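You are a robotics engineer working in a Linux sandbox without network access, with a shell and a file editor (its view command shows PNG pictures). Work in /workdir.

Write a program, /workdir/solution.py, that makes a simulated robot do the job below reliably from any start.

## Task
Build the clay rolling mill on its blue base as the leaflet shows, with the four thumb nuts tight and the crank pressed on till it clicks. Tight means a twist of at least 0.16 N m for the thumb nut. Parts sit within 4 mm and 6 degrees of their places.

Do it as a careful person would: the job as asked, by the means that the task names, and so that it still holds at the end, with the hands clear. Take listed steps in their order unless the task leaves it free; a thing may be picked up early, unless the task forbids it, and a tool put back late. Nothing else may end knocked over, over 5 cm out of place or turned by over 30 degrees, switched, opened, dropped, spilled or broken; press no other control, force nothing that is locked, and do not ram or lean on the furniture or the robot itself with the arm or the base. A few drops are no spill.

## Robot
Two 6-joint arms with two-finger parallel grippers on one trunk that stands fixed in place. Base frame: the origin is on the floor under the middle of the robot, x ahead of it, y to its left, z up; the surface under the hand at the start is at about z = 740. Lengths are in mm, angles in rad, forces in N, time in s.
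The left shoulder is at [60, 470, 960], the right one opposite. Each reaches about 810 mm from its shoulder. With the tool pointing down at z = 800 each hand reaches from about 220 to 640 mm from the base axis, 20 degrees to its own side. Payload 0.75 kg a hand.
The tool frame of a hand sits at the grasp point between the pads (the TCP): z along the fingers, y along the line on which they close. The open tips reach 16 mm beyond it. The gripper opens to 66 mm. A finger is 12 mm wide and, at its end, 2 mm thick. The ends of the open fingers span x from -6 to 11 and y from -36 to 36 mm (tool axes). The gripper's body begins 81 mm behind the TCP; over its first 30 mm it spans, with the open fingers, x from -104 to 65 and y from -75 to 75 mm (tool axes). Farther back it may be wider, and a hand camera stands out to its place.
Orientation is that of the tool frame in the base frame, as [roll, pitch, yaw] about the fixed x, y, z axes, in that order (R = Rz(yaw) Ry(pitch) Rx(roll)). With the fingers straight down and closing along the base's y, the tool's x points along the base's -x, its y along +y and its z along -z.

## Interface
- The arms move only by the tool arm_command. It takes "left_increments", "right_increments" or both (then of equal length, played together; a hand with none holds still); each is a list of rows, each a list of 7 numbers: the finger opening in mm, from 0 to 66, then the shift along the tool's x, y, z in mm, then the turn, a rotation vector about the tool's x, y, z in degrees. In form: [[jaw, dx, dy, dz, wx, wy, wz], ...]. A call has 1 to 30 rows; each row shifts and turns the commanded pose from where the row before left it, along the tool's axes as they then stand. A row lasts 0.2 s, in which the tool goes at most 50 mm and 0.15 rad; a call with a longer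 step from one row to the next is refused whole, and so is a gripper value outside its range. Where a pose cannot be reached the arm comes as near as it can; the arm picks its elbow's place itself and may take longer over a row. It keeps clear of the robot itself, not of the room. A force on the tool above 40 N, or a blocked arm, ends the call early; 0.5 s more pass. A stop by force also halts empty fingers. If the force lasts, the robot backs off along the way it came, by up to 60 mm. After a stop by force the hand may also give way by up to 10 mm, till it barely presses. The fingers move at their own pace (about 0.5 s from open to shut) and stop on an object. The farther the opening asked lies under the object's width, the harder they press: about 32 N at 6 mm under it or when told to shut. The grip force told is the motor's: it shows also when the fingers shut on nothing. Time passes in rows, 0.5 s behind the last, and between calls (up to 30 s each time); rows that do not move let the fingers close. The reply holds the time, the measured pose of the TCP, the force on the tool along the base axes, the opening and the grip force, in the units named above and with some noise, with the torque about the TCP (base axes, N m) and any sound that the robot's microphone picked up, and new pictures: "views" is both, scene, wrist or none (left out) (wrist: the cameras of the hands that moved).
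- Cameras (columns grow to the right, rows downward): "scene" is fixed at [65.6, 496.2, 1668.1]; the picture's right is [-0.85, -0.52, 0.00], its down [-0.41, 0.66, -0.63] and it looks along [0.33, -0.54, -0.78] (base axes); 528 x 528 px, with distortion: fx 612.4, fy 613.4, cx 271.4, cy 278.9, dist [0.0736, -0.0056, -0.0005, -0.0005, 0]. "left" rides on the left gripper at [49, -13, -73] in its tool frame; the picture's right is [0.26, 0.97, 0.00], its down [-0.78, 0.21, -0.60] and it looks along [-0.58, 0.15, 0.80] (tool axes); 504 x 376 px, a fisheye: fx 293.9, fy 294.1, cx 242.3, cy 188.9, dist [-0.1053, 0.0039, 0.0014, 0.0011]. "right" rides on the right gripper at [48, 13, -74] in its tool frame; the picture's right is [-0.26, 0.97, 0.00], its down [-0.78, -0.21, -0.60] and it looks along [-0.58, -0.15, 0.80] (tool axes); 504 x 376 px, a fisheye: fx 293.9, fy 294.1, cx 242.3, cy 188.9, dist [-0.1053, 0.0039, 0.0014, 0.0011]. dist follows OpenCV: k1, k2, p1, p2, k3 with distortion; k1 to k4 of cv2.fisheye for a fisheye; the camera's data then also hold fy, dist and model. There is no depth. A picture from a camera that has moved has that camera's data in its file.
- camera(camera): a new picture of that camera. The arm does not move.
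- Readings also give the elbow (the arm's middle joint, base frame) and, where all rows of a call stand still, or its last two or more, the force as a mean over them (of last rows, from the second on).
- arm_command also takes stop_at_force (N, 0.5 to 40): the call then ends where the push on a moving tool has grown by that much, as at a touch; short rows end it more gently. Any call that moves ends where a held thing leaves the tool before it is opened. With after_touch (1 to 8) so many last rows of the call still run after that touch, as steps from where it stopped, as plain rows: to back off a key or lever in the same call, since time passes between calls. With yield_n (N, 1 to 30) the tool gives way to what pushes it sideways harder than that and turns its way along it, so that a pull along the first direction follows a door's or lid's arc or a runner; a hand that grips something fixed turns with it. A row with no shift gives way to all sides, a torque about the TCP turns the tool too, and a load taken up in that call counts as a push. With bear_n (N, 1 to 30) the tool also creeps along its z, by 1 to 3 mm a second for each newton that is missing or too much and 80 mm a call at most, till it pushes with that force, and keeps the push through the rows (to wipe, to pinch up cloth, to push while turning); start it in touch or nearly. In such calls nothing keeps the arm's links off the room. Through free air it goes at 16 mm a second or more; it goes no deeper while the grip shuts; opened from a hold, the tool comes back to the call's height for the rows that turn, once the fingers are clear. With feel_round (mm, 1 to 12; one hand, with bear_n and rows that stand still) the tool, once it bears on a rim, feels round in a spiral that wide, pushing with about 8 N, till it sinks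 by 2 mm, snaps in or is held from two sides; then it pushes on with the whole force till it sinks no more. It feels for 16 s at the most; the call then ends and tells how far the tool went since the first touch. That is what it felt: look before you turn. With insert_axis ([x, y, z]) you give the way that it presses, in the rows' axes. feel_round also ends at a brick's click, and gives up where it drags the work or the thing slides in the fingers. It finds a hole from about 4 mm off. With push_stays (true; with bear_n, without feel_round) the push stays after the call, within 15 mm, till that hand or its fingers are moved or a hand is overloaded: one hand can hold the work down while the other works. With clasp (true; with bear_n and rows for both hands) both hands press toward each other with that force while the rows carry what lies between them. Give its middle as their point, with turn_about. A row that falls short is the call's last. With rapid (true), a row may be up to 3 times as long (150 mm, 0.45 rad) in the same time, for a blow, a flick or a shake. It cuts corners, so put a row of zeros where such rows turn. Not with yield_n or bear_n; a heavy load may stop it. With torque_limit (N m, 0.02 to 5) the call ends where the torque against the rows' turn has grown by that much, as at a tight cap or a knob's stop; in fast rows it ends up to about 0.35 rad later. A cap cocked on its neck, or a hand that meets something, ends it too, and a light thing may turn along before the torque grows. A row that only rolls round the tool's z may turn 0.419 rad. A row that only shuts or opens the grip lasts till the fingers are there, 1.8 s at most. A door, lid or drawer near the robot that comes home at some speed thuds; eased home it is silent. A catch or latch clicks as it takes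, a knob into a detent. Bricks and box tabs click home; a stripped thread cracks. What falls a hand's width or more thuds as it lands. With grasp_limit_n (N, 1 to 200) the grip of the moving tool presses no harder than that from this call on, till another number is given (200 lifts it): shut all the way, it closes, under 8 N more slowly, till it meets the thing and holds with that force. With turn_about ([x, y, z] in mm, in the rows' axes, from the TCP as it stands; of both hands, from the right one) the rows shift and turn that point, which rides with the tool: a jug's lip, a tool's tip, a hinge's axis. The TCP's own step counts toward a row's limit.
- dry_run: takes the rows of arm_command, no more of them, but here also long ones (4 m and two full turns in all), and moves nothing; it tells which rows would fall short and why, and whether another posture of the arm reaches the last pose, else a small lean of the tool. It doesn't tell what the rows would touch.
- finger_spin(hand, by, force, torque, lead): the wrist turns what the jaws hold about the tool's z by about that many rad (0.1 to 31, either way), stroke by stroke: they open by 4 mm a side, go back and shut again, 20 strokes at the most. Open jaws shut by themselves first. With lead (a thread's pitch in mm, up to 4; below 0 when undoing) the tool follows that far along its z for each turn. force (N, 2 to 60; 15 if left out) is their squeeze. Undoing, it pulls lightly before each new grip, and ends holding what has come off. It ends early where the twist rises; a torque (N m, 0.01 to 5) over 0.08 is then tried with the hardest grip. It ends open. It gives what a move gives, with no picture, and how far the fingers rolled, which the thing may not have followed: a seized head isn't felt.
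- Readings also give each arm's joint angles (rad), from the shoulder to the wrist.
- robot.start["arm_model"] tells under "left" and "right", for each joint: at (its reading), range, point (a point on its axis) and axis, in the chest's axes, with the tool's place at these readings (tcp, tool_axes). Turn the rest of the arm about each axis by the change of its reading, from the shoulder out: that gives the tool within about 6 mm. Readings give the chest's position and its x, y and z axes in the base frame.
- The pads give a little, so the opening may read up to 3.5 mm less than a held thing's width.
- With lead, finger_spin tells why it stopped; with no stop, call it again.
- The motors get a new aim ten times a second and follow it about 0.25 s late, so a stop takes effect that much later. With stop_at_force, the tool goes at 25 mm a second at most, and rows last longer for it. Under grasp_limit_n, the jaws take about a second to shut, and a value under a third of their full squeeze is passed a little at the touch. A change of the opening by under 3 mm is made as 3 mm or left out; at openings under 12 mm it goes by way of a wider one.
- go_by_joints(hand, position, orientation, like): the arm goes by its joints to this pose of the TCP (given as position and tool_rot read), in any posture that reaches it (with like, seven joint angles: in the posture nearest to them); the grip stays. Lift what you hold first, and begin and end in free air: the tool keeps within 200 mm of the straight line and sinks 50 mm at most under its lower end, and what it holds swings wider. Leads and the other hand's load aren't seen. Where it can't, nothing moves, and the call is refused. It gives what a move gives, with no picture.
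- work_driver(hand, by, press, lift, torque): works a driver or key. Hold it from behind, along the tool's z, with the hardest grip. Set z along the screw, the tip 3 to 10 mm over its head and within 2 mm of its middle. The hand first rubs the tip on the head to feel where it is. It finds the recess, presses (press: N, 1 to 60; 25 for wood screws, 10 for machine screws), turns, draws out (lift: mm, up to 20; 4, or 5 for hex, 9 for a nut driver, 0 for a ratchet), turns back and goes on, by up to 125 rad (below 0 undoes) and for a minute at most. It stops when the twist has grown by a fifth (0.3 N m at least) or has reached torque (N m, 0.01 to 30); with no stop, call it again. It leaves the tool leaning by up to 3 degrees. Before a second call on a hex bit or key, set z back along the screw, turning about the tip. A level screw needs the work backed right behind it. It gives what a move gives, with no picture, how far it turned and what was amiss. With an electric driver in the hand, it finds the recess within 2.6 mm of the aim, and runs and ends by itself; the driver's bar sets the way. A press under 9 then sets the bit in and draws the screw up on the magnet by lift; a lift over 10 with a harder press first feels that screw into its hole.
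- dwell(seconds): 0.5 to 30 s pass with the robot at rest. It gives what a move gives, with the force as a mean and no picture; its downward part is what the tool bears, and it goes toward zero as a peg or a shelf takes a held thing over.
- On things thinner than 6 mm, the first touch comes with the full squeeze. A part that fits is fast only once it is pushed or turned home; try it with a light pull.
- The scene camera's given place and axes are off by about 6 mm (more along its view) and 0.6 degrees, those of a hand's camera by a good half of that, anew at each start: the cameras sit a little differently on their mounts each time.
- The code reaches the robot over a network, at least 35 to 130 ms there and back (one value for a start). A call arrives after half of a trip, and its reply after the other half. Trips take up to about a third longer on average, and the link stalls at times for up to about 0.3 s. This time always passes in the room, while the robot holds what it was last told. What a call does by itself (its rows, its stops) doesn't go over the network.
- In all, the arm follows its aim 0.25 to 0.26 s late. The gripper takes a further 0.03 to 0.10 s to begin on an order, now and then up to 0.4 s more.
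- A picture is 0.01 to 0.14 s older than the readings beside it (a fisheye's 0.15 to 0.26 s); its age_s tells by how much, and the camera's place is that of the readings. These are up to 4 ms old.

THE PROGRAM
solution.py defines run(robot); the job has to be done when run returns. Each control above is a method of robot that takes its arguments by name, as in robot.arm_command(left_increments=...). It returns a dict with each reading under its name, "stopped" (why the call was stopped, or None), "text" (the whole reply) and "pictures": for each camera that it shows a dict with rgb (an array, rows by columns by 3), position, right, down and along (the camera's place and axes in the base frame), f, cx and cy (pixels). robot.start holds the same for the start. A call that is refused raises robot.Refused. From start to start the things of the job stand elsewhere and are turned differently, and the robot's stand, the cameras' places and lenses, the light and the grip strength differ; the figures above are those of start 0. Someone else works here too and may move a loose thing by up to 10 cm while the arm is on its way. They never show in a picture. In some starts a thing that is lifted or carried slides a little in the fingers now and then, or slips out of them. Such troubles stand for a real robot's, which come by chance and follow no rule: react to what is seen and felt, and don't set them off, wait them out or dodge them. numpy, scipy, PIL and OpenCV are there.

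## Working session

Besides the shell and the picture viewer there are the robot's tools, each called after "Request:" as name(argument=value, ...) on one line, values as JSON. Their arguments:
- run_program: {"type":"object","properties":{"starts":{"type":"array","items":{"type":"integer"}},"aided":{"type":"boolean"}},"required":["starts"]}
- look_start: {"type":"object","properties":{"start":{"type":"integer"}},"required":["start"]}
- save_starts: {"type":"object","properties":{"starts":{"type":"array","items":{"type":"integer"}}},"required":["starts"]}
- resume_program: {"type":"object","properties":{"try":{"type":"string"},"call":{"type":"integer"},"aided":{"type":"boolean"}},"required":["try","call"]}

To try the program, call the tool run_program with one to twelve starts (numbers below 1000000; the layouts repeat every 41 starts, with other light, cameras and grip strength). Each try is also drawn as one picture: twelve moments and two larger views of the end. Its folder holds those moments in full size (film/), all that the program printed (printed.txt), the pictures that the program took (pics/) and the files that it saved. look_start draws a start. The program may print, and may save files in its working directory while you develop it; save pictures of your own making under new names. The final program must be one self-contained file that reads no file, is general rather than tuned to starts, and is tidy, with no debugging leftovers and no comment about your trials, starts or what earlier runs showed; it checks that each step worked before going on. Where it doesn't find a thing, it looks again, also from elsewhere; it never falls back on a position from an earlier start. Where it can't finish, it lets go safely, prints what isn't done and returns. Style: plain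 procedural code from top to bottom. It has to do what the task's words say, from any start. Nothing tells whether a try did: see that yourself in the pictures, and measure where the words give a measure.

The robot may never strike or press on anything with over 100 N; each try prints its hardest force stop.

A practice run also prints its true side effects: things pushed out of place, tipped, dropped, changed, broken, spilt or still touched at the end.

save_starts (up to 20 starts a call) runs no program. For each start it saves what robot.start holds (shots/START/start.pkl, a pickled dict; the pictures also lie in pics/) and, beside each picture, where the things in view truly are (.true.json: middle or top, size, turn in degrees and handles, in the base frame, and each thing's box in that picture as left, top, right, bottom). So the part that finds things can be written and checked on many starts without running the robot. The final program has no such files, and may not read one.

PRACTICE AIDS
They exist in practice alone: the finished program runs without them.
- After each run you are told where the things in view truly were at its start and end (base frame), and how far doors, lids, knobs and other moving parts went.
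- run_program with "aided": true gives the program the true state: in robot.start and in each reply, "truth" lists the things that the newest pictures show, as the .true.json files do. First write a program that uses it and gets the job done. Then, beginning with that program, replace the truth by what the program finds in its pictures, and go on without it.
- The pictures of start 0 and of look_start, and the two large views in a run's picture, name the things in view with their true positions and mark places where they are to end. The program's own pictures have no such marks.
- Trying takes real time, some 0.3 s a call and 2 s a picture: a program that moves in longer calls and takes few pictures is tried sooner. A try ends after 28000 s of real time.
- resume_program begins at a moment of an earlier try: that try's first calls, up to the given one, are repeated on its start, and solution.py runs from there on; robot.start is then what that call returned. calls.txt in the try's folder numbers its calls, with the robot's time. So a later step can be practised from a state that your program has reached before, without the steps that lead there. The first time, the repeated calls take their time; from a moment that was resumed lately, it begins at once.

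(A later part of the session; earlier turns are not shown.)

```bash
cd /workdir && cat dev/src/e_see.py
```

```text
# ---------------------------------------------------------------- pictures

def project(lens, P):
    r = np.hypot(P[:, 0], P[:, 1]) + 1e-9
    angle = np.minimum(np.arctan2(r, P[:, 2]), 1.35)
    bent = angle * np.polyval([*lens["dist"][::-1], 1], angle ** 2) / r
    return np.c_[lens["cx"] + lens["f"] * bent * P[:, 0], lens["cy"] + lens["fy"] * bent * P[:, 1]]


def ray(lens, uv):
    v = (uv - np.array([lens["cx"], lens["cy"]])) / [lens["f"], lens["fy"]]
    angles = np.linspace(0, 1.35, 200)
    angle = np.interp(norm(v), angles * np.polyval([*lens["dist"][::-1], 1], angles ** 2), angles)
    return np.r_[np.sin(angle) * unit(v), np.cos(angle)]


def pixels(image, uv):
    """Values at these pixels; zero outside the picture."""
    u, v = np.round(uv).astype(int).T
    inside = (u >= 0) & (v >= 0) & (u < image.shape[1]) & (v < image.shape[0])
    return np.where(inside, image[v * inside, u * inside], np.zeros(1, image.dtype))


def fill(image, uv):
    cv2.fillConvexPoly(image, cv2.convexHull(np.round(uv * 4).astype(np.int32)), 1, shift=2)


def grow(mask, by):
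    return cv2.dilate(mask.astype(np.uint8), np.ones((2 * by + 1, 2 * by + 1), np.uint8)) > 0


def open_view(picture):
    smooth = cv2.GaussianBlur(picture["rgb"].astype(np.float32), (0, 0), 0.7)
    red, green, blue = np.moveaxis(16 * np.sqrt(smooth + 8), 2, 0)
    v, u = np.mgrid[:smooth.shape[0], :smooth.shape[1]]
    free = (u > 2) & (v > 2) & (u < u.max() - 2) & (v < v.max() - 2)
    free &= np.hypot(u - picture["cx"], v - picture["cy"]) < 262
    tones = np.dstack([(red + green + blue) / 3, 1.3 * (red - green), 1.1 * (blue - (red + green) / 2)])
    return Record(lens=picture, smooth=smooth, tones=tones, free=free)


def hide_fingers(view, arm):
    mask = np.zeros(view.free.shape, np.uint8)
    for side, piece in product(PAIR, FINGER):
        corners = apply(inverse(arm.mount), (piece + Y * arm.gap / 2) * [1, side, 1])
        for k in range(len(corners)):
            for other in corners[:k]:
                fill(mask, project(view.lens, np.vstack([np.linspace(corners[k], other, 4), corners.mean(0)])))
    view.free &= ~grow(mask, 2)


def sort_colours(view, arm):
    """Masks of the kit's colours, judged against the grey of the table."""
    image = cv2.GaussianBlur(view.smooth, (0, 0), 0.7) + 4
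    sample = image[view.free][::5]
    tint = np.log(sample / sample[:, 1:2]) - np.log(arm.grey / arm.grey[1])
    table = sample[(np.abs(tint).max(1) < (0.06 if arm.knows_grey else 0.2)) & (sample[:, 1] > 55)]
    if len(table) > 600:
        arm.grey, arm.knows_grey = np.median(table, 0), True
    red, light, blue = np.moveaxis(np.log(image / arm.grey), 2, 0)
    red, blue = red - light, blue - light
    view.tints = np.dstack([red, blue, light])
    hue, strength = np.arctan2(blue, red) / DEG, np.hypot(red, blue)

    def tinted(low, high, least):
        return (hue > low) & (hue < high) & (strength > least)

    view.colours = {
        "blue": tinted(108, 160, 0.1), "green": tinted(-160, -115, 0.15), "red": tinted(-22, 12, 0.35),
        "orange": tinted(-46, -24, 0.3) | tinted(-65, -24, 0.66), "yellow": tinted(-110, -67, 0.25),
        "wood": tinted(-67, -47, 0.22) & (strength < 0.66), "black": (strength < 0.16) & (light < -0.45),
        "white": (strength < 0.15) & (light > 0.2), "grey": (strength < 0.08) & (light > -0.6) & (light < 0.25)}
    view.shades = {**view.colours, "white": (strength < 0.22) & (light > -0.35), "black": (strength < 0.2) & (light < -0.2)}


def hidden(solids, eye, P):
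    """Which of the points lie behind or in one of the solids."""
    d = P - eye
    d[np.abs(d) < 1e-9] = 1e-9
    result = np.zeros(len(P), bool)
    for s in solids:
        if s.form == "box":
            t0, t1 = (s.a + 0.15 - eye) / d, (s.b - 0.15 - eye) / d
            enter, leave = np.minimum(t0, t1).max(1), np.maximum(t0, t1).min(1)
        else:
            n = unit(s.b - s.a)
            along, speed = (eye - s.a) @ n, d @ n + 1e-9
            off, drift = eye - s.a - along * n, d - speed[:, None] * n
            a, b = (drift ** 2).sum(1) + 1e-9, drift @ off
            root = np.sqrt(np.maximum(b * b - a * (off @ off - (s.r - 0.15) ** 2), 0))
            t0, t1 = (0.15 - along) / speed, (norm(s.b - s.a) - 0.15 - along) / speed
            enter = np.maximum((-b - root) / a, np.minimum(t0, t1))
            leave = np.minimum((-b + root) / a, np.maximum(t0, t1))
        result |= (enter < leave) & (enter < 1) & (leave > 0)
    return result


def in_sight(view, kind, C, P, others):
    """Which points of a thing at C, in the camera's frame, the picture can show."""
    Q = apply(C, P)
    seen = (Q[:, 2] > 10) & pixels(view.free, project(view.lens, Q))
    seen[seen] = ~hidden(kind.solids, inverse(C)[:3, 3], P[seen])
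    for other, back in others:
        seen[seen] = ~hidden(other.solids, back[:3, 3], apply(back, Q[seen]))
    return seen


def outline(kind, eye):
    edges = [kind.edges]
    for s in kind.solids:
        if s.form == "rod":
            n = unit(s.b - s.a)
            out = eye - s.a - n * (n @ (eye - s.a))
            sine = s.r / norm(out)
            for side in PAIR if sine < 0.95 else ():
                flank = s.r * (unit(out) * sine + side * np.cross(n, unit(out)) * np.sqrt(1 - sine ** 2))
                edges.append(line(s.a + flank, s.b + flank))
    return np.vstack(edges)


def silhouette(view, kind, C, colour=None):
    mask = np.zeros(view.free.shape, np.uint8)
    for solid, rim in zip(kind.solids, kind.rims):
        Q = apply(C, rim)
        if colour in (None, solid.colour) and (Q[:, 2] > 5).any():
            fill(mask, project(view.lens, Q[Q[:, 2] > 5]))
    return mask > 0


def edge_points(view, C, edges):
    """Pixels of edge points, the normals there, and how a step of the thing shifts them along these."""
    P = edges[:, :3]
    uv = project(view.lens, apply(C, P))
    slopes = np.stack([(project(view.lens, apply(C, P + 0.01 * axis)) - uv) / 0.01 for axis in (X, Y, Z)], 2)
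    along = np.einsum("nij,nj->ni", slopes, edges[:, 3:])
    normal = along[:, ::-1] * [1, -1] / (np.linalg.norm(along, axis=1)[:, None] + 1e-9)
    J = np.einsum("ni,nij->nj", normal, slopes)
    return uv, normal, np.c_[J, np.cross(P, J)]


def find_edges(view, uv, normal, span):
    """How far along its normal each point's edge lies, and how clear it is."""
    gap = 0.5 if span < 8 else 1.0
    steps = np.arange(-span - 2 * gap, span + 2.01 * gap, gap)
    profile = 0
    for aside in (-1.5, 0, 1.5):
        at = (uv + aside * normal[:, ::-1] * [1, -1])[:, None] + steps[:, None] * normal[:, None]
        profile = profile + cv2.remap(view.tones, at.astype(np.float32), None, cv2.INTER_LINEAR,
                                      borderMode=cv2.BORDER_REPLICATE) / 3
    slope = np.linalg.norm(profile[:, 2:] - profile[:, :-2], axis=2) / (2 * gap)
    before, here, after, steps = slope[:, :-2], slope[:, 1:-1], slope[:, 2:], steps[2:-2]
    score = np.sqrt(here) * (here >= before) * (here >= after) * np.exp(-0.5 * (steps / (0.8 * span)) ** 2)
    best = np.arange(len(uv)), score.argmax(1)
    a, b, c = before[best], here[best], after[best]
    offset = steps[best[1]] + gap * np.clip(0.5 * (a - c) / np.minimum(a - 2 * b + c, -1e-6), -0.5, 0.5)
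    return offset, np.clip((b - 1.2) / 4, 0, 1) * (score[best] > 0)


def find_mount(arm, picture):
    """The hand camera's true place on the gripper, from the edges of the open fingers."""
    given = frame(np.array([picture["right"], picture["down"], picture["along"]]).T, picture["position"])
    given = from_step(to_step(inverse(arm.read) @ given))
    finger = np.vstack([line((-4.18, 0.9, 8), (-23.84, 6.36, -46), 2.5), line((7.9, 0.08, 16.9), (2.6, 0.08, 16.9), 0.9),
                        line((10, 5.06, 10), (16.02, 18.03, -20), 1.7)]) + np.r_[Y * arm.gap / 2, 0, 0, 0]
    edges = np.vstack([finger, finger * [1, -1, 1, 1, -1, 1]])
    view, firmness, best = open_view(picture), np.diag(np.r_[[3.0] * 3, [0.004] * 3] ** -2), (-1, None)
    for guess in [np.zeros(3), *(3 * np.eye(3)), *(-3 * np.eye(3))]:
        step = np.r_[guess, 0, 0, 0]
        for span in (16, 14, 10, 8, 6, 4, 3, 2, 2):
            uv, normal, J = edge_points(view, inverse(given) @ from_step(step), edges)
            offset, weight = find_edges(view, uv, normal, span)
            weight *= pixels(view.free, uv) / (1 + (4 * offset / span) ** 2)
            step += np.linalg.solve(J.T @ (weight[:, None] * J) + firmness, J.T @ (weight * offset) - firmness @ step)
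        if weight.sum() > best[0]:
            best = weight.sum(), step
    return inverse(from_step(best[1])) @ given


# ---------------------------------------------------------------- where things are
#
# One Kalman filter holds the errors of both arms and the poses of all things. A thing's pose is
# kept relative to what carries it: the table, an arm or the base.

ARM_STATE = len(ARM_SPREAD)
GRID = np.array(list(product(np.arange(150, 800, 10), np.arange(-600, 610, 10), [TABLE])))


def slot(job, item):
    if item.kind is None:
        first = ARM_STATE * (item is job.arms[1])
        return slice(first, first + ARM_STATE)
    first = 2 * ARM_STATE + 6 * [t is item for t in job.things].index(True)
    return slice(first, first + 6)


def place_of(item):
    if item is None:
        return np.eye(4)
    return true_pose(item) if item.kind is None else place_of(item.carrier) @ item.pose


def spot(item):
    return place_of(item)[:3, 3]


def loosen(job, thing, mm, degrees, afresh=False, axes=None):
    """Widens what is known of a thing's pose, by these spreads along and about the room's axes or the given ones."""
    own, T = slot(job, thing), place_of(thing)
    if afresh:
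        job.doubt[own], job.doubt[:, own] = 0, 0
    axes = adjoint(inverse(T) @ (shift(T[:3, 3]) if axes is None else axes))
    axes = axes * np.r_[np.ones(3) * mm, np.ones(3) * degrees * DEG]
    job.doubt[own, own] += axes @ axes.T


def put_on_table(job, thing, T, mm, degrees):
    thing.carrier, thing.pose = None, T
    give = 1.5 if thing.kind in (IDLER, DRIVER, CRANK) else 0.15
    loosen(job, thing, (mm, mm, give), (give, give, degrees), afresh=True)


def add_thing(job, kind, T, mm, degrees):
    thing = Record(kind=kind, seen=0, missed=0, seen_at=-1, long_end=0.0, moves=0, number=job.count)
    job.count += 1
    job.things.append(thing)
    job.doubt = np.pad(job.doubt, (0, 6))
    put_on_table(job, thing, T, mm, degrees)
    return thing


def forget(job, thing):
    own = slot(job, thing)
    job.doubt = np.delete(np.delete(job.doubt, own, 0), own, 1)
    job.things = [t for t in job.things if t is not thing]


def adjoint(T):
    R = T[:3, :3]
    return np.block([[R, np.cross(T[:3, 3], R.T).T], [np.zeros((3, 3)), R]])


def sensitivity(job, item):
    """How the filter's state moves an arm's tool or a thing, in its own axes."""
    A = np.zeros((6, len(job.doubt)))
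    if item.kind is None:
        if item.slopes is None:
            back = inverse(true_pose(item))
            item.slopes = np.array([to_step(back @ true_pose(item, None, item.errors + 1e-5 * e)) / 1e-5
                                    for e in np.eye(ARM_STATE)]).T
        A[:, slot(job, item)] = item.slopes
        return A
    A[:, slot(job, item)] = np.eye(6)
    return A if item.carrier is None else A + adjoint(inverse(item.pose)) @ sensitivity(job, item.carrier)


def expect(job, arm, thing):
    """A thing's pose in the camera, its sensitivity and its covariance."""
    T = inverse(true_pose(arm)) @ place_of(thing)
    A = sensitivity(job, thing) - adjoint(inverse(T)) @ sensitivity(job, arm)
    floor = np.diag(np.r_[[0.25] * 3, [0.25 / thing.kind.radius] * 3] ** 2)
    return inverse(arm.mount) @ T, A, A @ job.doubt @ A.T + floor


def best_shift(view, shape, colour, span):
    """The shift in the picture that lays a shape best over a colour's mask, and how well it lies there."""
    x, y, w, h = cv2.boundingRect(shape.astype(np.uint8))
    if w == 0:
        return np.zeros(2), -1.0
    pad = span + 4
    window = np.pad(colour, pad)[y:y + h + 2 * pad, x:x + w + 2 * pad] - 0.4
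    window *= np.pad(view.free, pad)[y:y + h + 2 * pad, x:x + w + 2 * pad]
    shape = np.pad(shape[y:y + h, x:x + w], 4)
    stencil = (1.5 * shape - 0.5 * grow(shape, 4)) / shape.sum()
    score = cv2.matchTemplate(window.astype(np.float32), stencil.astype(np.float32), cv2.TM_CCORR)
    _, best, _, at = cv2.minMaxLoc(score - 0.03 * ((np.indices(score.shape) / span - 1) ** 2).sum(0))
    return np.array(at, float) - span, best


def colour_share(view, kind, C, others, shape, masks):
    """The share of a thing's visible faces that has its colour."""
    thin = max(1, len(kind.skin) // 500)
    P, paint = kind.skin[::thin], kind.paint[::thin]
    uv = project(view.lens, apply(C, P))
    seen = in_sight(view, kind, C, P, others) & (paint != "") & pixels(~grow(~shape, 1), uv)
    hits = sum(pixels(masks[c], uv[seen & (paint == c)]).sum() for c in set(paint[seen]))
    return hits / max(1, seen.sum())


def fit(job, view, arm, thing):
    """Fits a thing's edges to the picture, starting from where it is expected."""
    kind = thing.kind
    C0, A, S = expect(job, arm, thing)
    middle, camera, others = apply(C0, kind.middle), inverse(true_pose(arm) @ arm.mount), []
    for other in job.things:
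        C = camera @ place_of(other)
        centre = apply(C, other.kind.middle)
        wide = sum(np.arcsin(min(1, k.radius / norm(c))) for k, c in ((kind, middle), (other.kind, centre)))
        if other is not thing and unit(centre) @ unit(middle) > np.cos(wide):
            others.append((other.kind, inverse(C)))
    step, C, edges = np.zeros(6), C0, None
    for lap in range(20):
        if lap % 3 == 0:
            edges = outline(kind, inverse(C)[:3, 3])
            edges = edges[in_sight(view, kind, C, edges[:, :3], others)]
            if len(edges) < 14:
                return None
        uv, normal, J = edge_points(view, C, edges)
        if lap == 0:
            unsure = np.percentile(np.sqrt(np.einsum("ni,ij,nj->n", J, S, J)), 85)
            span = np.clip(2 * unsure + 1.5, 2, 14)
        if lap == 0 and unsure > 3 and thing.carrier is None:
            shape = silhouette(view, kind, C, kind.colour)
            offset = normal @ best_shift(view, shape, view.colours[kind.colour], int(min(3 * unsure, 45)))[0]
            weight = np.full(len(uv), 0.05)
        else:
            offset, clear = find_edges(view, uv, normal, span)
            weight = clear / (1 + (3 * offset / span) ** 2) / (0.3 * span) ** 2
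        H = J.T @ (weight[:, None] * J)
        evidence = J.T @ (weight * offset) + H @ step
        pull = np.linalg.solve(np.eye(6) + H @ S, evidence)
        moved, step = np.abs(J @ (S @ pull - step)).max(), S @ pull
        C = C0 @ from_step(step)
        if lap > 0 and span == 2 and moved < 0.15:
            break
        if lap > 0 and (moved < 0.08 * span or lap % 4 == 0):
            span = max(0.68 * span, 2)
    shape = silhouette(view, kind, C)
    rim = ~(pixels(shape, uv + 2.5 * normal) & pixels(shape, uv - 2.5 * normal))
    rim = rim if rim.sum() > 8 else np.ones(len(uv), bool)
    whole = ~hidden(kind.solids, inverse(C)[:3, 3], kind.edges[:, :3])
    return Record(C=C, H=H, slope=evidence - H @ step, others=others, surprise=np.sqrt(step @ pull), shape=shape,
                  range=norm(middle), share=colour_share(view, kind, C, others, shape, view.shades if thing.seen else view.colours),
                  support=np.mean(((np.abs(offset) < 1.3) & (clear > 0.3))[rim]),
                  shown=in_sight(view, kind, C, kind.edges[whole, :3], others).mean())


def absorb(job, arm, thing, result, change):
    """Adds what one fit says to the change that the filter's state still has to make."""
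    C, A, S = expect(job, arm, thing)
    gain = job.doubt @ A.T @ np.linalg.inv(np.eye(6) + result.H @ S)
    job.doubt = job.doubt - gain @ result.H @ A @ job.doubt
    job.doubt = (job.doubt + job.doubt.T) / 2
    return change + gain @ (result.slope + result.H @ (to_step(inverse(C) @ result.C) - A @ change))


def commit(job, change):
    for arm in job.arms:
        arm.errors, arm.slopes = arm.errors + change[slot(job, arm)], None
    for thing in job.things:
        thing.pose = thing.pose @ from_step(change[slot(job, thing)])


def fade(job, arm):
    """The passing part of an arm's error is lost as the arm moves on."""
    mm, degrees = apart(arm.faded_at, arm.read)
    keep, last = 0.85 * np.exp(-(mm + 3 * degrees) / 80), slot(job, arm).stop
    own = slice(last - 6, last)
    arm.errors[-6:] *= keep
    job.doubt[own] *= keep
    job.doubt[:, own] *= keep
    job.doubt[own, own] += (1 - keep ** 2) * np.diag(ARM_SPREAD[-6:] ** 2)
    arm.faded_at, arm.slopes = arm.read, None
    return own, keep


def convincing(result, strict=False):
    if result is None:
        return False
    if strict:
        return result.share > 0.6 and result.support > 0.72 and result.shown > 0.5 and result.surprise < 5
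    return result.share > 0.4 and result.support > 0.55 and result.shown > 0.12 and result.surprise < 5.5


def accept(job, view, arm, thing, result):
    commit(job, absorb(job, arm, thing, result, np.zeros(len(job.doubt))))
    view.fits.append((thing, result))
    thing.seen, thing.missed, thing.seen_at = thing.seen + 1, 0, job.looks
    view.known |= grow(result.shape, 2)
    if thing.kind is DRIVER and thing.carrier is None:
        check_long_end(view, thing, result)
        if thing.long_end < 0:
            thing.long_end *= -1
            put_on_table(job, thing, thing.pose @ spin(Z * np.pi), 1, 1)


def fit_loosely(job, view, arm, thing, mm, degrees):
    """Tries whether a thing has been shifted a little; if it is not found so, nothing changes."""
    before = job.doubt.copy()
    loosen(job, thing, (mm, mm, 0), (0, 0, degrees))
    result = fit(job, view, arm, thing)
    if convincing(result, strict=True):
        return result
    job.doubt = before
    return None


def track(job, view, arm, thing):
    result = fit(job, view, arm, thing)
    in_view = result is not None and result.shown > 0.55 and result.range < 480
    if in_view and not convincing(result) and thing.carrier is None:
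        result = fit_loosely(job, view, arm, thing, 6, 8) or result
    if convincing(result):
        accept(job, view, arm, thing, result)
    elif in_view and thing.carrier is None:
        thing.missed += 2 if result.share < 0.25 else 1
        if thing.missed >= min(thing.seen, 2 if result.range < 260 else 3):
            forget(job, thing)
    elif result is not None and result.share > 0.4:
        view.known |= grow(result.shape, 2)


def on_plane(view, camera, uv, height):
    direction = camera[:3, :3] @ ray(view.lens, uv)
    return camera[:3, 3] + direction * (height - camera[2, 3]) / min(direction[2], -0.05)


def in_work_area(job, p):
    return 170 < p[0] < (job.leaflet[0] if abs(p[1] - job.leaflet[1]) < 220 else 740) and abs(p[1]) < 640


def discover(job, view, arm, kind):
    """Looks for things of a kind in those patches of its colour that nothing known explains."""
    camera = true_pose(arm) @ arm.mount
    colour = view.colours[kind.colour] & view.free & ~view.known
    depth = cv2.distanceTransform(cv2.morphologyEx(colour.astype(np.uint8), cv2.MORPH_CLOSE, np.ones((3, 3))),
                                  cv2.DIST_L2, 3)
    core = kind.rims[0].mean(0)
    for _ in range(25):
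        _, thick, _, seed = cv2.minMaxLoc(depth)
        if thick < 2.5:
            return
        cv2.circle(depth, seed, int(2 * thick + 8), 0, -1)
        p = on_plane(view, camera, seed, TABLE + kind.lies + core[2])
        scale = view.lens["f"] / norm(p - camera[:3, 3])
        if not in_work_area(job, p) or scale < 0.6 or not 0.1 * kind.radius < thick / scale < kind.radius + 5:
            continue
        best = (0.33, None)
        for yaw in np.arange(0, kind.period, 12 * DEG):
            T = frame(turn(Z * yaw), p) @ shift(-core)
            shape = silhouette(view, kind, inverse(camera) @ T, kind.colour)
            offset, score = best_shift(view, shape, colour, int(0.6 * kind.radius * scale) + 3)
            if kind is CRANK:
                hub = silhouette(view, kind, inverse(camera) @ T, "black")
                score += best_shift(view, hub, view.colours["black"], 3)[1] - 0.3
            if score > best[0]:
                best = score, shift(on_plane(view, camera, seed + offset, p[2]) - p) @ T
        if best[1] is None:
            continue
        clashing = [t for t in job.things if t.kind is not REST and distance(
            kind.solids, apply(inverse(best[1]) @ place_of(t), t.kind.skin)).min() < -4]
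        if any(t.seen_at == job.looks or t.carrier is not None for t in clashing if t.kind.radius > 0.5 * kind.radius):
            continue
        thing = add_thing(job, kind, best[1], 4, 7)
        result = fit(job, view, arm, thing)
        if not convincing(result, strict=True) or not stands_out(view, kind, result.shape):
            forget(job, thing)
            continue
        loosen(job, thing, (25, 25, 0), (0, 0, 6))
        accept(job, view, arm, thing, result)
        depth[view.known] = 0
        for other in clashing:
            if other.carrier is None:
                forget(job, other)


def stands_out(view, kind, shape):
    """Whether a shape lies on the bare table and its colour ends with it."""
    around = grow(shape, 8) & ~grow(shape, 3) & view.free & ~view.known
    return (view.colours["grey"][around].sum() > 0.4 * around.sum()
            and view.colours[kind.colour][around].sum() < 0.25 * around.sum())


def check_long_end(view, thing, result):
    """Gathers, picture by picture, at which end the drive roller's long journal lies."""
    votes = []
    for end in PAIR:
        tip = Record(edges=np.zeros((0, 6)), solids=[rod(Y * end * 83, Y * end * 97, 3.6)])
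        edges = outline(tip, inverse(result.C)[:3, 3])
        if len(edges) == 0 or not in_sight(view, DRIVER, result.C, edges[:, :3] * [1.2, 1, 1.2], result.others).all():
            return
        votes.append(find_edges(view, *edge_points(view, result.C, edges)[:2], 2)[1].mean())
    thing.long_end += votes[0] - votes[1]


def study(job, arm, picture):
    """Brings all that is known up to date with one picture of a hand's camera."""
    fade(job, arm)
    job.looks += 1
    view = open_view(picture)
    view.known, view.fits = np.zeros_like(view.free), []
    hide_fingers(view, arm)
    sort_colours(view, arm)
    for thing in sorted(job.things, key=lambda t: (t.carrier is not None, t.missed, -t.kind.radius)):
        if thing.kind is not REST:
            track(job, view, arm, thing)
    for kind in KINDS:
        if not (kind is BASE and of_kind(job, BASE)) and (kind is BASE or arm.knows_base):
            discover(job, view, arm, kind)
        arm.knows_base |= any(t.seen_at == job.looks for t in of_kind(job, BASE))
    return view


def of_kind(job, kind):
    return sorted((t for t in job.things if t.kind is kind), key=lambda t: (t.missed - t.seen))


def upright(thing):
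    return frame(turn(Z * heading(thing.pose)), [*thing.pose[:2, 3], TABLE + thing.kind.lies])


def study_all(job, replies):
    """Works through the first pictures twice, and after each pass solves for arms and things at once."""
    for trust in (1.0, 0.25):
        job.things, job.doubt, views = [], np.diag(np.tile(trust * ARM_SPREAD, 2) ** 2), []
        for arm, reply in replies:
            take_readings(arm, reply)
            views.append(study(job, arm, reply["pictures"][arm.name]))
        for _ in range(4):
            job.doubt = np.pad(np.diag(np.tile(ARM_SPREAD, 2) ** 2), (0, 6 * len(job.things)))
            change = np.zeros(len(job.doubt))
            for arm in job.arms:
                arm.errors[-6:] = 0
                change[slot(job, arm)] = -arm.errors
            for thing in job.things:
                put_on_table(job, thing, upright(thing), 60, 20)
            for (arm, reply), view in zip(replies, views):
                take_readings(arm, reply)
                passing, keep = fade(job, arm)
                change[passing] *= keep
                for thing, result in view.fits:
                    if known(job, thing) and apart(expect(job, arm, thing)[0], result.C)[1] < 20:
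                        change = absorb(job, arm, thing, result, change)
            commit(job, change)
    for (arm, reply), view in zip(replies, views):
        take_readings(arm, reply)
        map_table(job, arm, view)


def map_table(job, arm, view):
    """Counts for each place on the table how often it was in sight, and how often it was bare."""
    P = apply(inverse(true_pose(arm) @ arm.mount), GRID)
    uv = project(view.lens, P)
    watched = (P[:, 2] > 10) & (np.linalg.norm(P, axis=1) < 480) & pixels(view.free & ~view.known, uv)
    job.watched += watched
    job.bare += watched & pixels(view.colours["grey"], uv)


def known(job, thing):
    return any(t is thing for t in job.things)
```

```bash
cd /workdir && cat dev/src/f_plan.py dev/src/g_order.py
```

```text
# ---------------------------------------------------------------- planning grips and paths

EASY_REACH, FULL_REACH = 530.0, 588.0
HAND = [box((-28, 28), (-77, 77), (-125, -81)), box((-32, 32), (-32, 32), (-235, -125)),
        box((-106, -28), (-25, 25), (-140, -87)), box((28, 66), (-26, 26), (-100, -70))]
HAND_CORNERS = np.vstack([list(product(*zip(s.a, s.b))) for s in HAND])


def make_holds(points, width, leans, closes_along_x=False):
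    """Ways to hold a thing, as tool frames in its own frame, with the lean about the closing line."""
    base = pointing((0, 0, 0), 90.0 * closes_along_x)
    return [Record(tool=shift(p) @ base @ spin(-Y * lean * DEG), width=width, lean=lean,
                   cost=cost + abs(lean) / 20 + (lean / 35) ** 2) for p, cost in points for lean in leans]


def flipped(holds):
    return [Record(**{**vars(h), "tool": h.tool @ spin(Z * np.pi)}) for h in holds]


def equip_kinds():
    """Gives each kind its holds, the turns that leave it alike, and the tilts that closing fingers may give it."""
    leans, half_turn = (0, 10, -10, 20, -20, 30, -30, 40, -40, 50), [np.eye(4), spin(Z * np.pi)]
    for kind in KINDS:
        kind.alike, kind.tilts = half_turn, []
    for kind in (BEARING, SPACER, CAP):
        top = kind.solids[0].b[2]
        kind.holds = make_holds([((x, 0, top + up), abs(x) / 8 + abs(up + 4) / 12)
                                 for x, up in ((0, -4), (0, 1), (-15, -2), (15, -2), (-30, -2))], 20, leans)
        kind.tilts = [(spin(X * s * a * DEG, Z * (top - 9)), a / 5) for s in PAIR for a in (12, 24)]
    for kind in (IDLER, DRIVER):
        kind.holds = make_holds([((0, 0, 8), 0), ((0, 0, 12), 1), ((0, -14, 11), 1.5), ((0, 14, 11), 1.5)], 32, leans, True)
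        kind.holds += [Record(**{**vars(h), "tool": spin(Z * np.pi) @ h.tool}) for h in kind.holds]
        kind.alike = [spin(Y * a * DEG) for a in (0, 12, -12, 24, -24)]
    IDLER.alike = IDLER.alike + [spin(Z * np.pi) @ S for S in IDLER.alike]
    BOARD.holds = make_holds([((0, y, 65.5), abs(y) / 20) for y in (0, -25, 25)], 52, leans, True)
    BOARD.holds += make_holds([((0, s * 48.2, 70), 2.5) for s in PAIR], 52, leans, True)
    BOARD.holds += make_holds([((0, s * 48.2, 74), 3) for s in PAIR], 7.7, leans)
    NUT.holds = make_holds([((0, 0, 20.5), 0)], 25, (0,))
    for lean in (10, 20, 30, 38, 46, 53):
        NUT.holds += make_holds([(apply(pointing(Z * 12, 0, lean), (-3.5, 0, -9 - lean / 20)), 0)], 25, (lean,))
    NUT.alike = [spin(Z * a * DEG) for a in range(0, 360, 15)]
    CRANK.holds = make_holds([((26, -21, 9), 0)], 6, leans[:7]) + flipped(make_holds([((19.5, -21, 9), 0)], 6, leans[:7]))
    CRANK.alike = [np.eye(4)]


equip_kinds()


def strain(arm, T, grace=0.0):
    """How awkward a pose is for an arm; infinite where it cannot get there."""
    far = reach(arm, T)
    if far > FULL_REACH + 3 * grace:
        return np.inf
    q = joints_of(arm, T)
    room = min((q - JOINT_LOW).min(), (JOINT_HIGH - q).min())
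    return np.inf if room < 0 else (max(0, far - EASY_REACH) / 28) ** 2 + max(0, 1 - room / 0.3) * 2 + abs(q[5]) / 4


def cloud_of(things):
    return np.vstack([np.zeros((0, 3))] + [apply(place_of(t), t.kind.cloud) for t in things])


def obstacles(job, *leave_out):
    return cloud_of([t for t in job.things if not any(t is o for o in leave_out) and not in_hand(t)])


def in_hand(thing):
    return thing.carrier is not None and thing.carrier.kind is None


def hand_distance(Q, gap):
    """Distance of points, given in the tool frame, from the hand."""
    x, y, back = Q[:, 0] - 3, np.abs(Q[:, 1]) - gap / 2, 17 - Q[:, 2]
    width = np.maximum(-x - np.minimum(5 + 0.36 * back, 31), x - np.minimum(6.5 + 0.27 * back, 24))
    out = np.c_[0.95 * width, np.maximum(-y, 0.92 * (y - np.minimum(2.2 + 0.43 * back, 26))), np.abs(back - 49) - 49]
    finger = np.linalg.norm(np.maximum(out, 0), axis=1) + np.minimum(out.max(1), 0)
    return np.minimum(finger, distance(HAND, Q))


def clearance(job, T, gap, cloud, load=None):
    """How far the hand at T, and the thing that it holds, keep from the table, the leaflet and the points."""
    tips = [(x, s * (gap / 2 + 2), 17) for x in (-2, 9) for s in PAIR]
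    corners = apply(T, np.vstack([tips, HAND_CORNERS]))
    low, high = corners.min(0) - 30, corners.max(0) + 30
    room = min(corners[:4, 2].min() - TABLE + 2, corners[4:, 2].min() - TABLE - 8)
    facing = corners[np.abs(corners[:, 1] - job.leaflet[1]) < 230]
    if len(facing):
        room = min(room, (job.leaflet[0] + 0.3 * (facing[:, 2] - TABLE) - facing[:, 0]).min())
    near = cloud[((cloud > low) & (cloud < high)).all(1)]
    if len(near):
        room = min(room, hand_distance(apply(inverse(T), near), gap).min())
    if load is not None:
        carried = T @ load.pose
        near = cloud[np.linalg.norm(cloud - apply(carried, load.kind.middle), axis=1) < load.kind.radius + 30]
        room = min(room, apply(carried, load.kind.cloud)[:, 2].min() - TABLE,
                   distance(load.kind.solids, apply(inverse(carried), near)).min(initial=30))
    return room


def crowding(room):
    return np.inf if room < 1.0 else 2 * max(0, 1 - room / 5) ** 2


def backed(T, by):
    return T @ shift(-Z * by)


def way_to_take(job, arm, kind, T, hold, cloud):
    """The best tool pose for taking a thing at T with this hold."""
    options = []
    for S, (tilt, extra) in product(kind.alike, [(np.eye(4), 0)] + kind.tilts):
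        tool = T @ tilt @ S @ hold.tool
        options.append((strain(arm, tool) + extra + norm(S[:2, 2]), tool, tilt, S))
    best = Record(cost=np.inf)
    for cost, tool, tilt, S in sorted(options, key=lambda o: o[0]):
        if cost >= best.cost:
            break
        for spare in (17,) if norm(tilt[:2, 2]) > 0 else (14, 9):
            jaw = min(66, hold.width + spare)
            room = min(clearance(job, backed(tool, by), jaw, cloud) for by in (0, 20, 45))
            if cost + crowding(room) + (spare == 9) < best.cost:
                best = Record(cost=cost + crowding(room) + (spare == 9), arm=arm, hold=hold, jaw=jaw,
                              tool=inverse(T) @ tool, held=inverse(S @ hold.tool))
            if room > 4:
                break
    return best


def way_to_put(job, arm, goals, tool, width, cloud, drops=(0,), rise=25, grace=0.0):
    """The best of the goal poses for a thing that is held with the tool at `tool` in its frame."""
    best = Record(cost=np.inf)
    for cost, k in sorted((strain(arm, shift(Z * rise) @ T @ tool, grace) + extra, k) for k, (T, extra) in enumerate(goals)):
        T = goals[k][0]
        for drop in drops:
            if cost + drop / 8 < best.cost:
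                room = grace + min(clearance(job, shift(Z * (drop + up)) @ T @ tool, width + 4, cloud) for up in (0, rise / 2))
                if cost + drop / 8 + crowding(room) < best.cost:
                    best = Record(cost=cost + drop / 8 + crowding(room), goal=T, drop=drop)
    return best


def alike_goals(kind, T):
    if kind is CRANK and T[2, 3] > TABLE + 40:
        return [(T @ spin(Y * a * DEG), abs(a) / 30) for a in range(-45, 46, 15)]
    return [(T @ S, norm(S[:2, 2])) for S in kind.alike]


def way_to_fit(job, arm, seat, site, tool, width, cloud, grace=0.0):
    """The best way of bringing a held thing to its seat on a mill at `site`."""
    kind, T = seat.kind, site @ seat.pose
    lean = np.arccos(min(1, -tool[2, 2])) / DEG
    if kind is NUT and lean > 5 or kind is BOARD and width < 20:
        return Record(cost=np.inf)
    drops = (0, 4, 8, 12) if kind in (BEARING, SPACER, CAP) else (0,)
    rise = 20 if kind in (NUT, CRANK) else 0.6 * (TABLE + STUD_TOP - T[2, 3])
    return way_to_put(job, arm, alike_goals(kind, T), tool, width, cloud, drops, rise, grace)


def fitting_holds(job, seat, site, cloud):
    """The holds with which an arm could bring a part to this seat, best first."""
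    ways = [(hold.cost + way_to_fit(job, arm, seat, site, hold.tool, hold.width, cloud).cost, arm, hold)
            for arm in job.arms for hold in seat.kind.holds if abs(hold.lean) <= (20 if seat.entry > 20 else 30)]
    if min(w[0] for w in ways) == np.inf:
        raise Trouble(f"no hand reaches the place of the {seat.kind.name}")
    return sorted((w for w in ways if w[0] < np.inf), key=lambda w: w[0])


def direct_way(job, kind, T, fitting, cloud):
    """The best way of taking a thing at T that also suits its seat."""
    best = Record(cost=np.inf)
    cloud = np.vstack([cloud, apply(T, kind.cloud)])
    for cost, arm, hold in fitting:
        if cost < best.cost:
            way = way_to_take(job, arm, kind, T, hold, cloud)
            way.cost += cost
            best = way if way.cost < best.cost else best
    return best


def find_bounds(job):
    """The table's near edge and the foot of the leaflet, from the map of the bare table."""
    x, y = (GRID[:, :2] - spot(job.base)[:2]).T
    rows = np.unique(GRID[:, 0])
    bare = np.array([job.bare[m].sum() / max(1, job.watched[m].sum()) for m in (
        (GRID[:, 0] == row) & (np.abs(y) < 170) for row in rows)]) > 0.6
    behind = rows[~bare & (rows > spot(job.base)[0] + 130)]
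    job.edge = rows[bare].min() - 5
    job.leaflet = behind.min(initial=rows[-1]) - 5, spot(job.base)[1]


def bare_table(job):
    """A map of how far each place is from anything but the bare table."""
    bare = (job.bare >= 1) & (job.bare >= 0.6 * job.watched)
    bare = cv2.morphologyEx(np.pad(bare.reshape(65, -1), 1).astype(np.uint8), cv2.MORPH_CLOSE, np.ones((3, 3)))
    bare[[0, -1]], bare[:, [0, -1]] = 0, 0
    return 10 * cv2.distanceTransform(bare, cv2.DIST_L2, 5)[1:-1, 1:-1].ravel() - 5


def grid_index(P):
    cell = np.clip(np.round((P[:, :2] - GRID[0, :2]) / 10).astype(int), 0, (64, 120))
    return cell[:, 0] * 121 + cell[:, 1]


def free_table(job, cloud):
    """A map of how far each place is from all these points and from the edges of the bare table."""
    free = np.ones(len(GRID), np.uint8)
    free[grid_index(cloud)] = 0
    return np.minimum(10 * cv2.distanceTransform(free.reshape(65, -1), cv2.DIST_L2, 5).ravel() - 5, bare_table(job))


def ways_to_take(job, thing, arms, *leave_out):
    """The best way of taking a thing for each arm and each lean."""
    cloud = obstacles(job, *leave_out)
    ways = [way_to_take(job, arm, thing.kind, place_of(thing), hold, cloud) for arm in arms for hold in thing.kind.holds]
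    best = {}
    for way in sorted((w for w in ways if w.cost < np.inf), key=lambda w: w.cost + w.hold.cost):
        best.setdefault((way.arm.name, way.hold.lean), way)
    return list(best.values())


def way_round(job, thing, takes, onward, keep_clear, later):
    """One of the takes and a free place for the thing, where one of the onward holds can take it among `later`."""
    kind, cloud = thing.kind, obstacles(job, thing)
    free, options = free_table(job, np.vstack([cloud, keep_clear])), []
    places = (free > 22) & (np.round(GRID[:, :2] / 10) % 2 == 0).all(1) & (np.abs(GRID[:, 1]) < 470)
    for p, yaw in product(GRID[places], np.arange(0, kind.period, 30 * DEG)):
        T = frame(turn(Z * yaw), p + Z * (16 if kind in (IDLER, DRIVER) else kind.lies))
        room = free[grid_index(apply(T, kind.cloud[::9]))].min()
        second = min(c + least_strain(arm, kind, T, hold) for c, arm, hold in onward[:4]) if room >= 14 else np.inf
        if second < np.inf:
            extra = 3 * max(0, 1 - room / 35) + norm(p - spot(thing)) / 300
            options += [(w.cost + w.hold.cost + least_strain(w.arm, kind, T, w.hold) + second + extra, extra, w, T)
                        for w in takes[:8]]
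    best = Record(cost=np.inf)
    for bound, extra, way, T in sorted(options, key=lambda o: o[0])[:400]:
        if bound >= best.cost - 0.5:
            break
        put = way_to_put(job, way.arm, alike_goals(kind, T), way.hold.tool, way.hold.width + 6, cloud)
        if put.cost < np.inf:
            cost = way.cost + way.hold.cost + put.cost + extra + direct_way(job, kind, T, onward[:6], later).cost
            best = Record(cost=cost, thing=thing, take=way, goal=T) if cost < best.cost else best
    return best


def least_strain(arm, kind, T, hold):
    if norm(T[:3, 3] - arm.shoulder) > FULL_REACH + 60 + 3 * abs(hold.lean):
        return np.inf
    return min(strain(arm, T @ S @ hold.tool) for S in kind.alike[::1 + (kind is NUT)])


def within_reach(arm, T):
    wrist = T[:3, 3] - arm.links[2] * T[:3, 2] - arm.shoulder
    allowed = np.sqrt(FULL_REACH ** 2 - wrist[2] ** 2)
    return shift(-unit(wrist * [1, 1, 0]) * max(0, norm(wrist[:2]) - allowed)) @ T


def path_to(job, arm, T):
    """A joint path to T that rises as far as needed to pass over everything."""
    here, cloud = true_pose(arm), obstacles(job)
    load = arm.held
    least = min(12, *(clearance(job, end, arm.jaw, cloud, load) - 0.5 for end in (here, T)))
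    path = straight(arm, here, T)
    if apart(here, T)[1] < 25 and apart(here, T)[0] < 120 and all(
            clearance(job, true_pose(arm, q), arm.jaw, cloud, load) > least for q in path):
        return path
    for lift in range(0, 260, 20):
        A, B = (within_reach(arm, shift(Z * (max(here[2, 3], T[2, 3]) + lift - end[2, 3])) @ end) for end in (here, T))
        first, last = joints_for(arm, A), joints_for(arm, B)
        middle = list(np.linspace(first, last, int(np.abs(last - first).max() / 0.05) + 2))
        if all(clearance(job, true_pose(arm, q), arm.jaw, cloud, load) > 15 for q in middle):
            break
    return straight(arm, here, A) + middle + straight(arm, B, T)



# ---------------------------------------------------------------- planning the build

def make_seat(kind, p, entry):
    """entry: how far above its seat a part first meets what guides it there."""
    return Record(kind=kind, pose=shift(p), entry=entry, part=None, fitting=None)


def make_seats():
    """The parts' places on the base, in the order of the leaflet."""
    def blocks(kind, z):
        return [make_seat(kind, (0, s * STUD_Y, z), STUD_TOP - z) for s in (1, -1)]

    return [*blocks(BEARING, PLATE), make_seat(IDLER, (0, 0, 46), 16),
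            *(make_seat(BOARD, (s * POCKET_X, 0, 8), 8) for s in (1, -1)),
            *blocks(SPACER, 46), make_seat(DRIVER, (0, 0, 83), 16), *blocks(CAP, 83),
            *(make_seat(NUT, (t * STUD_X, s * STUD_Y, 113), 13) for s in (1, -1) for t in (1, -1)),
            make_seat(CRANK, (0, -90, 83), 8)]


def loose(job, kind):
    """The parts of a kind that still lie on the table, from left to right."""
    wanted = sum(seat.kind is kind and seat.part is None for seat in job.seats)
    return sorted([t for t in of_kind(job, kind) if t.carrier is None][:wanted], key=lambda t: -spot(t)[1])


def pairs(job):
    """Each empty seat with the loose part that is meant for it."""
    waiting = {kind.name: loose(job, kind) for kind in KINDS}
    return [(seat, waiting[seat.kind.name].pop(0)) for seat in job.seats if seat.part is None and waiting[seat.kind.name]]


def mill_cloud(job, T, seat):
    """The mill on a base at T, as it stands when a seat's turn comes."""
    earlier = job.seats[:[s is seat for s in job.seats].index(True)]
    return apply(T, np.vstack([BASE.cloud] + [apply(s.pose, s.kind.cloud) for s in earlier]))


def along(route):
    return [between(A, B, share) for A, B in zip(route, route[1:]) for share in np.linspace(0, 1, 9)]


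def swept(route):
    """Points of the table that the base's plate passes over."""
    plate = np.array(list(product(np.linspace(-75, 75, 17), np.linspace(-90, 90, 19), [0])))
    return np.vstack([apply(T, plate) for T in along(route)])


def in_lane(thing, route):
    """Whether the base would come too near to a thing on its route."""
    P = apply(place_of(thing), thing.kind.cloud[::3])
    P[:, 2] = np.maximum(TABLE, P[:, 2] - 20)
    gaps = [distance(BASE.solids[:1], apply(inverse(T), P)).min() for T in along(route)]
    return min(gaps) < min(9, gaps[0] - 1)


def awkwardness(job, T):
    """How far the arms have to stretch to the studs and pockets of a base at T."""
    tools = [pointing(apply(T, (s * STUD_X, t * STUD_Y, STUD_TOP + 30))) for s in PAIR for t in PAIR]
    tools.append(pointing(apply(T, (POCKET_X - 25, 0, 80))))
    return sum((max(0, min(reach(arm, tool) for arm in job.arms) - EASY_REACH) / 28) ** 2 for tool in tools)


def route_for_base(job):
    """Poses through which the base can slide to where the arms reach all of it easily."""
    here, options = upright(job.base), []
    nearest = min(max(job.edge + 82, 335), here[0, 3])
    for x, y in product(nearest + np.array([0, 10, 20]), range(-50, 51, 10)):
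        goal = shift((x, y, TABLE))
        for route in ([here, goal], [here, shift((x, here[1, 3], TABLE)), goal]):
            kinds = [t.kind for t in job.things if t is not job.base and t.carrier is None and in_lane(t, route)]
            effort = sum(100 if kind in (REST, IDLER, DRIVER) else 1 for kind in kinds) + 0.3 * len(route)
            options.append((awkwardness(job, goal) + apart(here, goal)[0] / 80 + effort, route))
    return min(options, key=lambda o: o[0])[1]


def stud_hold(job, arm, route):
    """The best pose of the tool, in the base's frame, for drawing it by the near stud on the arm's side."""
    others, best = obstacles(job, job.base), (np.inf, None)
    for height, yaw, lean in product((55, 70, 85), (30, 45, 60, 75), (15, 22, 29, 36, 43)):
        tool = pointing((-STUD_X, arm.side * STUD_Y, height), -arm.side * yaw, lean)
        cost = max(strain(arm, T @ tool) for T in route) + height / 20
        if cost < best[0] and (arm.side * apply(tool, HAND_CORNERS)[:, 1]).min() > 12:
            room = min(clearance(job, backed(T @ tool, by), 26, np.vstack([others, apply(T, BASE.cloud)]))
                       for T in (route[0], between(*route[:2], 0.5), *route[1:]) for by in (0, 20, 40))
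            if cost + crowding(room - 2) < best[0]:
                best = cost + crowding(room - 2), tool
    return best[1]


def fitters_of(fitting):
    """The arms that can fit a part without much trouble."""
    return list({arm.name: arm for cost, arm, _ in fitting if cost < fitting[0][0] + 4}.values())


def holds_of(arms, kind):
    return sorted(((hold.cost, arm, hold) for arm in arms for hold in kind.holds), key=lambda h: h[0])


def way_to_free(job, thing, keep_clear):
    """A way of moving aside a neighbour that keeps the hands from a thing."""
    for other in sorted(job.things, key=lambda t: norm(spot(t) - spot(thing)))[1:5]:
        if other.carrier is None and other.kind not in (BASE, REST, IDLER, DRIVER):
            for take in ways_to_take(job, thing, job.arms, other)[:1]:
                tool = place_of(thing) @ take.tool
                hand = apply(tool, np.array(list(product((-20, 20, 60), range(-70, 71, 20), range(-150, 20, 10)))))
                way = way_round(job, other, ways_to_take(job, other, job.arms), holds_of(job.arms, other.kind),
                                np.vstack([keep_clear, hand]), obstacles(job, other))
                if way.cost < np.inf:
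                    return way
    return Record(cost=np.inf)


def next_move(job, thing, fitting, mill, keep_clear):
    """Where to set a part down so that it can be fitted to the mill; else a step toward that."""
    takes, fitters = ways_to_take(job, thing, job.arms), fitters_of(fitting)
    if not takes:
        return way_to_free(job, thing, keep_clear)
    way = way_round(job, thing, takes, fitting, keep_clear, np.vstack([obstacles(job, thing, job.base), mill]))
    if way.cost == np.inf and not any(w.arm is arm for w in takes for arm in fitters):
        way = way_round(job, thing, takes, holds_of(fitters, thing.kind), GRID[:0], obstacles(job, thing))
    if way.cost == np.inf and len(keep_clear):
        way = way_round(job, thing, takes, holds_of(job.arms, thing.kind), keep_clear, obstacles(job, thing))
    return way


def next_clearing(job, route):
    """The way of moving the next part that has to go before the base is drawn along its route."""
    for seat, thing in sorted(pairs(job), key=lambda pair: abs(spot(pair[1])[1] - route[-1][1, 3]) + spot(pair[1])[0]):
        mill = mill_cloud(job, route[-1], seat)
        seat.fitting = seat.fitting or fitting_holds(job, seat, route[-1], mill)
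        holds, cloud = holds_of(fitters_of(seat.fitting), thing.kind), np.vstack([obstacles(job, job.base), mill])
        if thing.kind not in (IDLER, DRIVER) and thing.moves < 3 and (
                in_lane(thing, route) or direct_way(job, thing.kind, place_of(thing), holds, cloud).cost == np.inf):
            way = next_move(job, thing, seat.fitting, mill, swept(route))
            if way.cost < np.inf:
                return way
    return None
```

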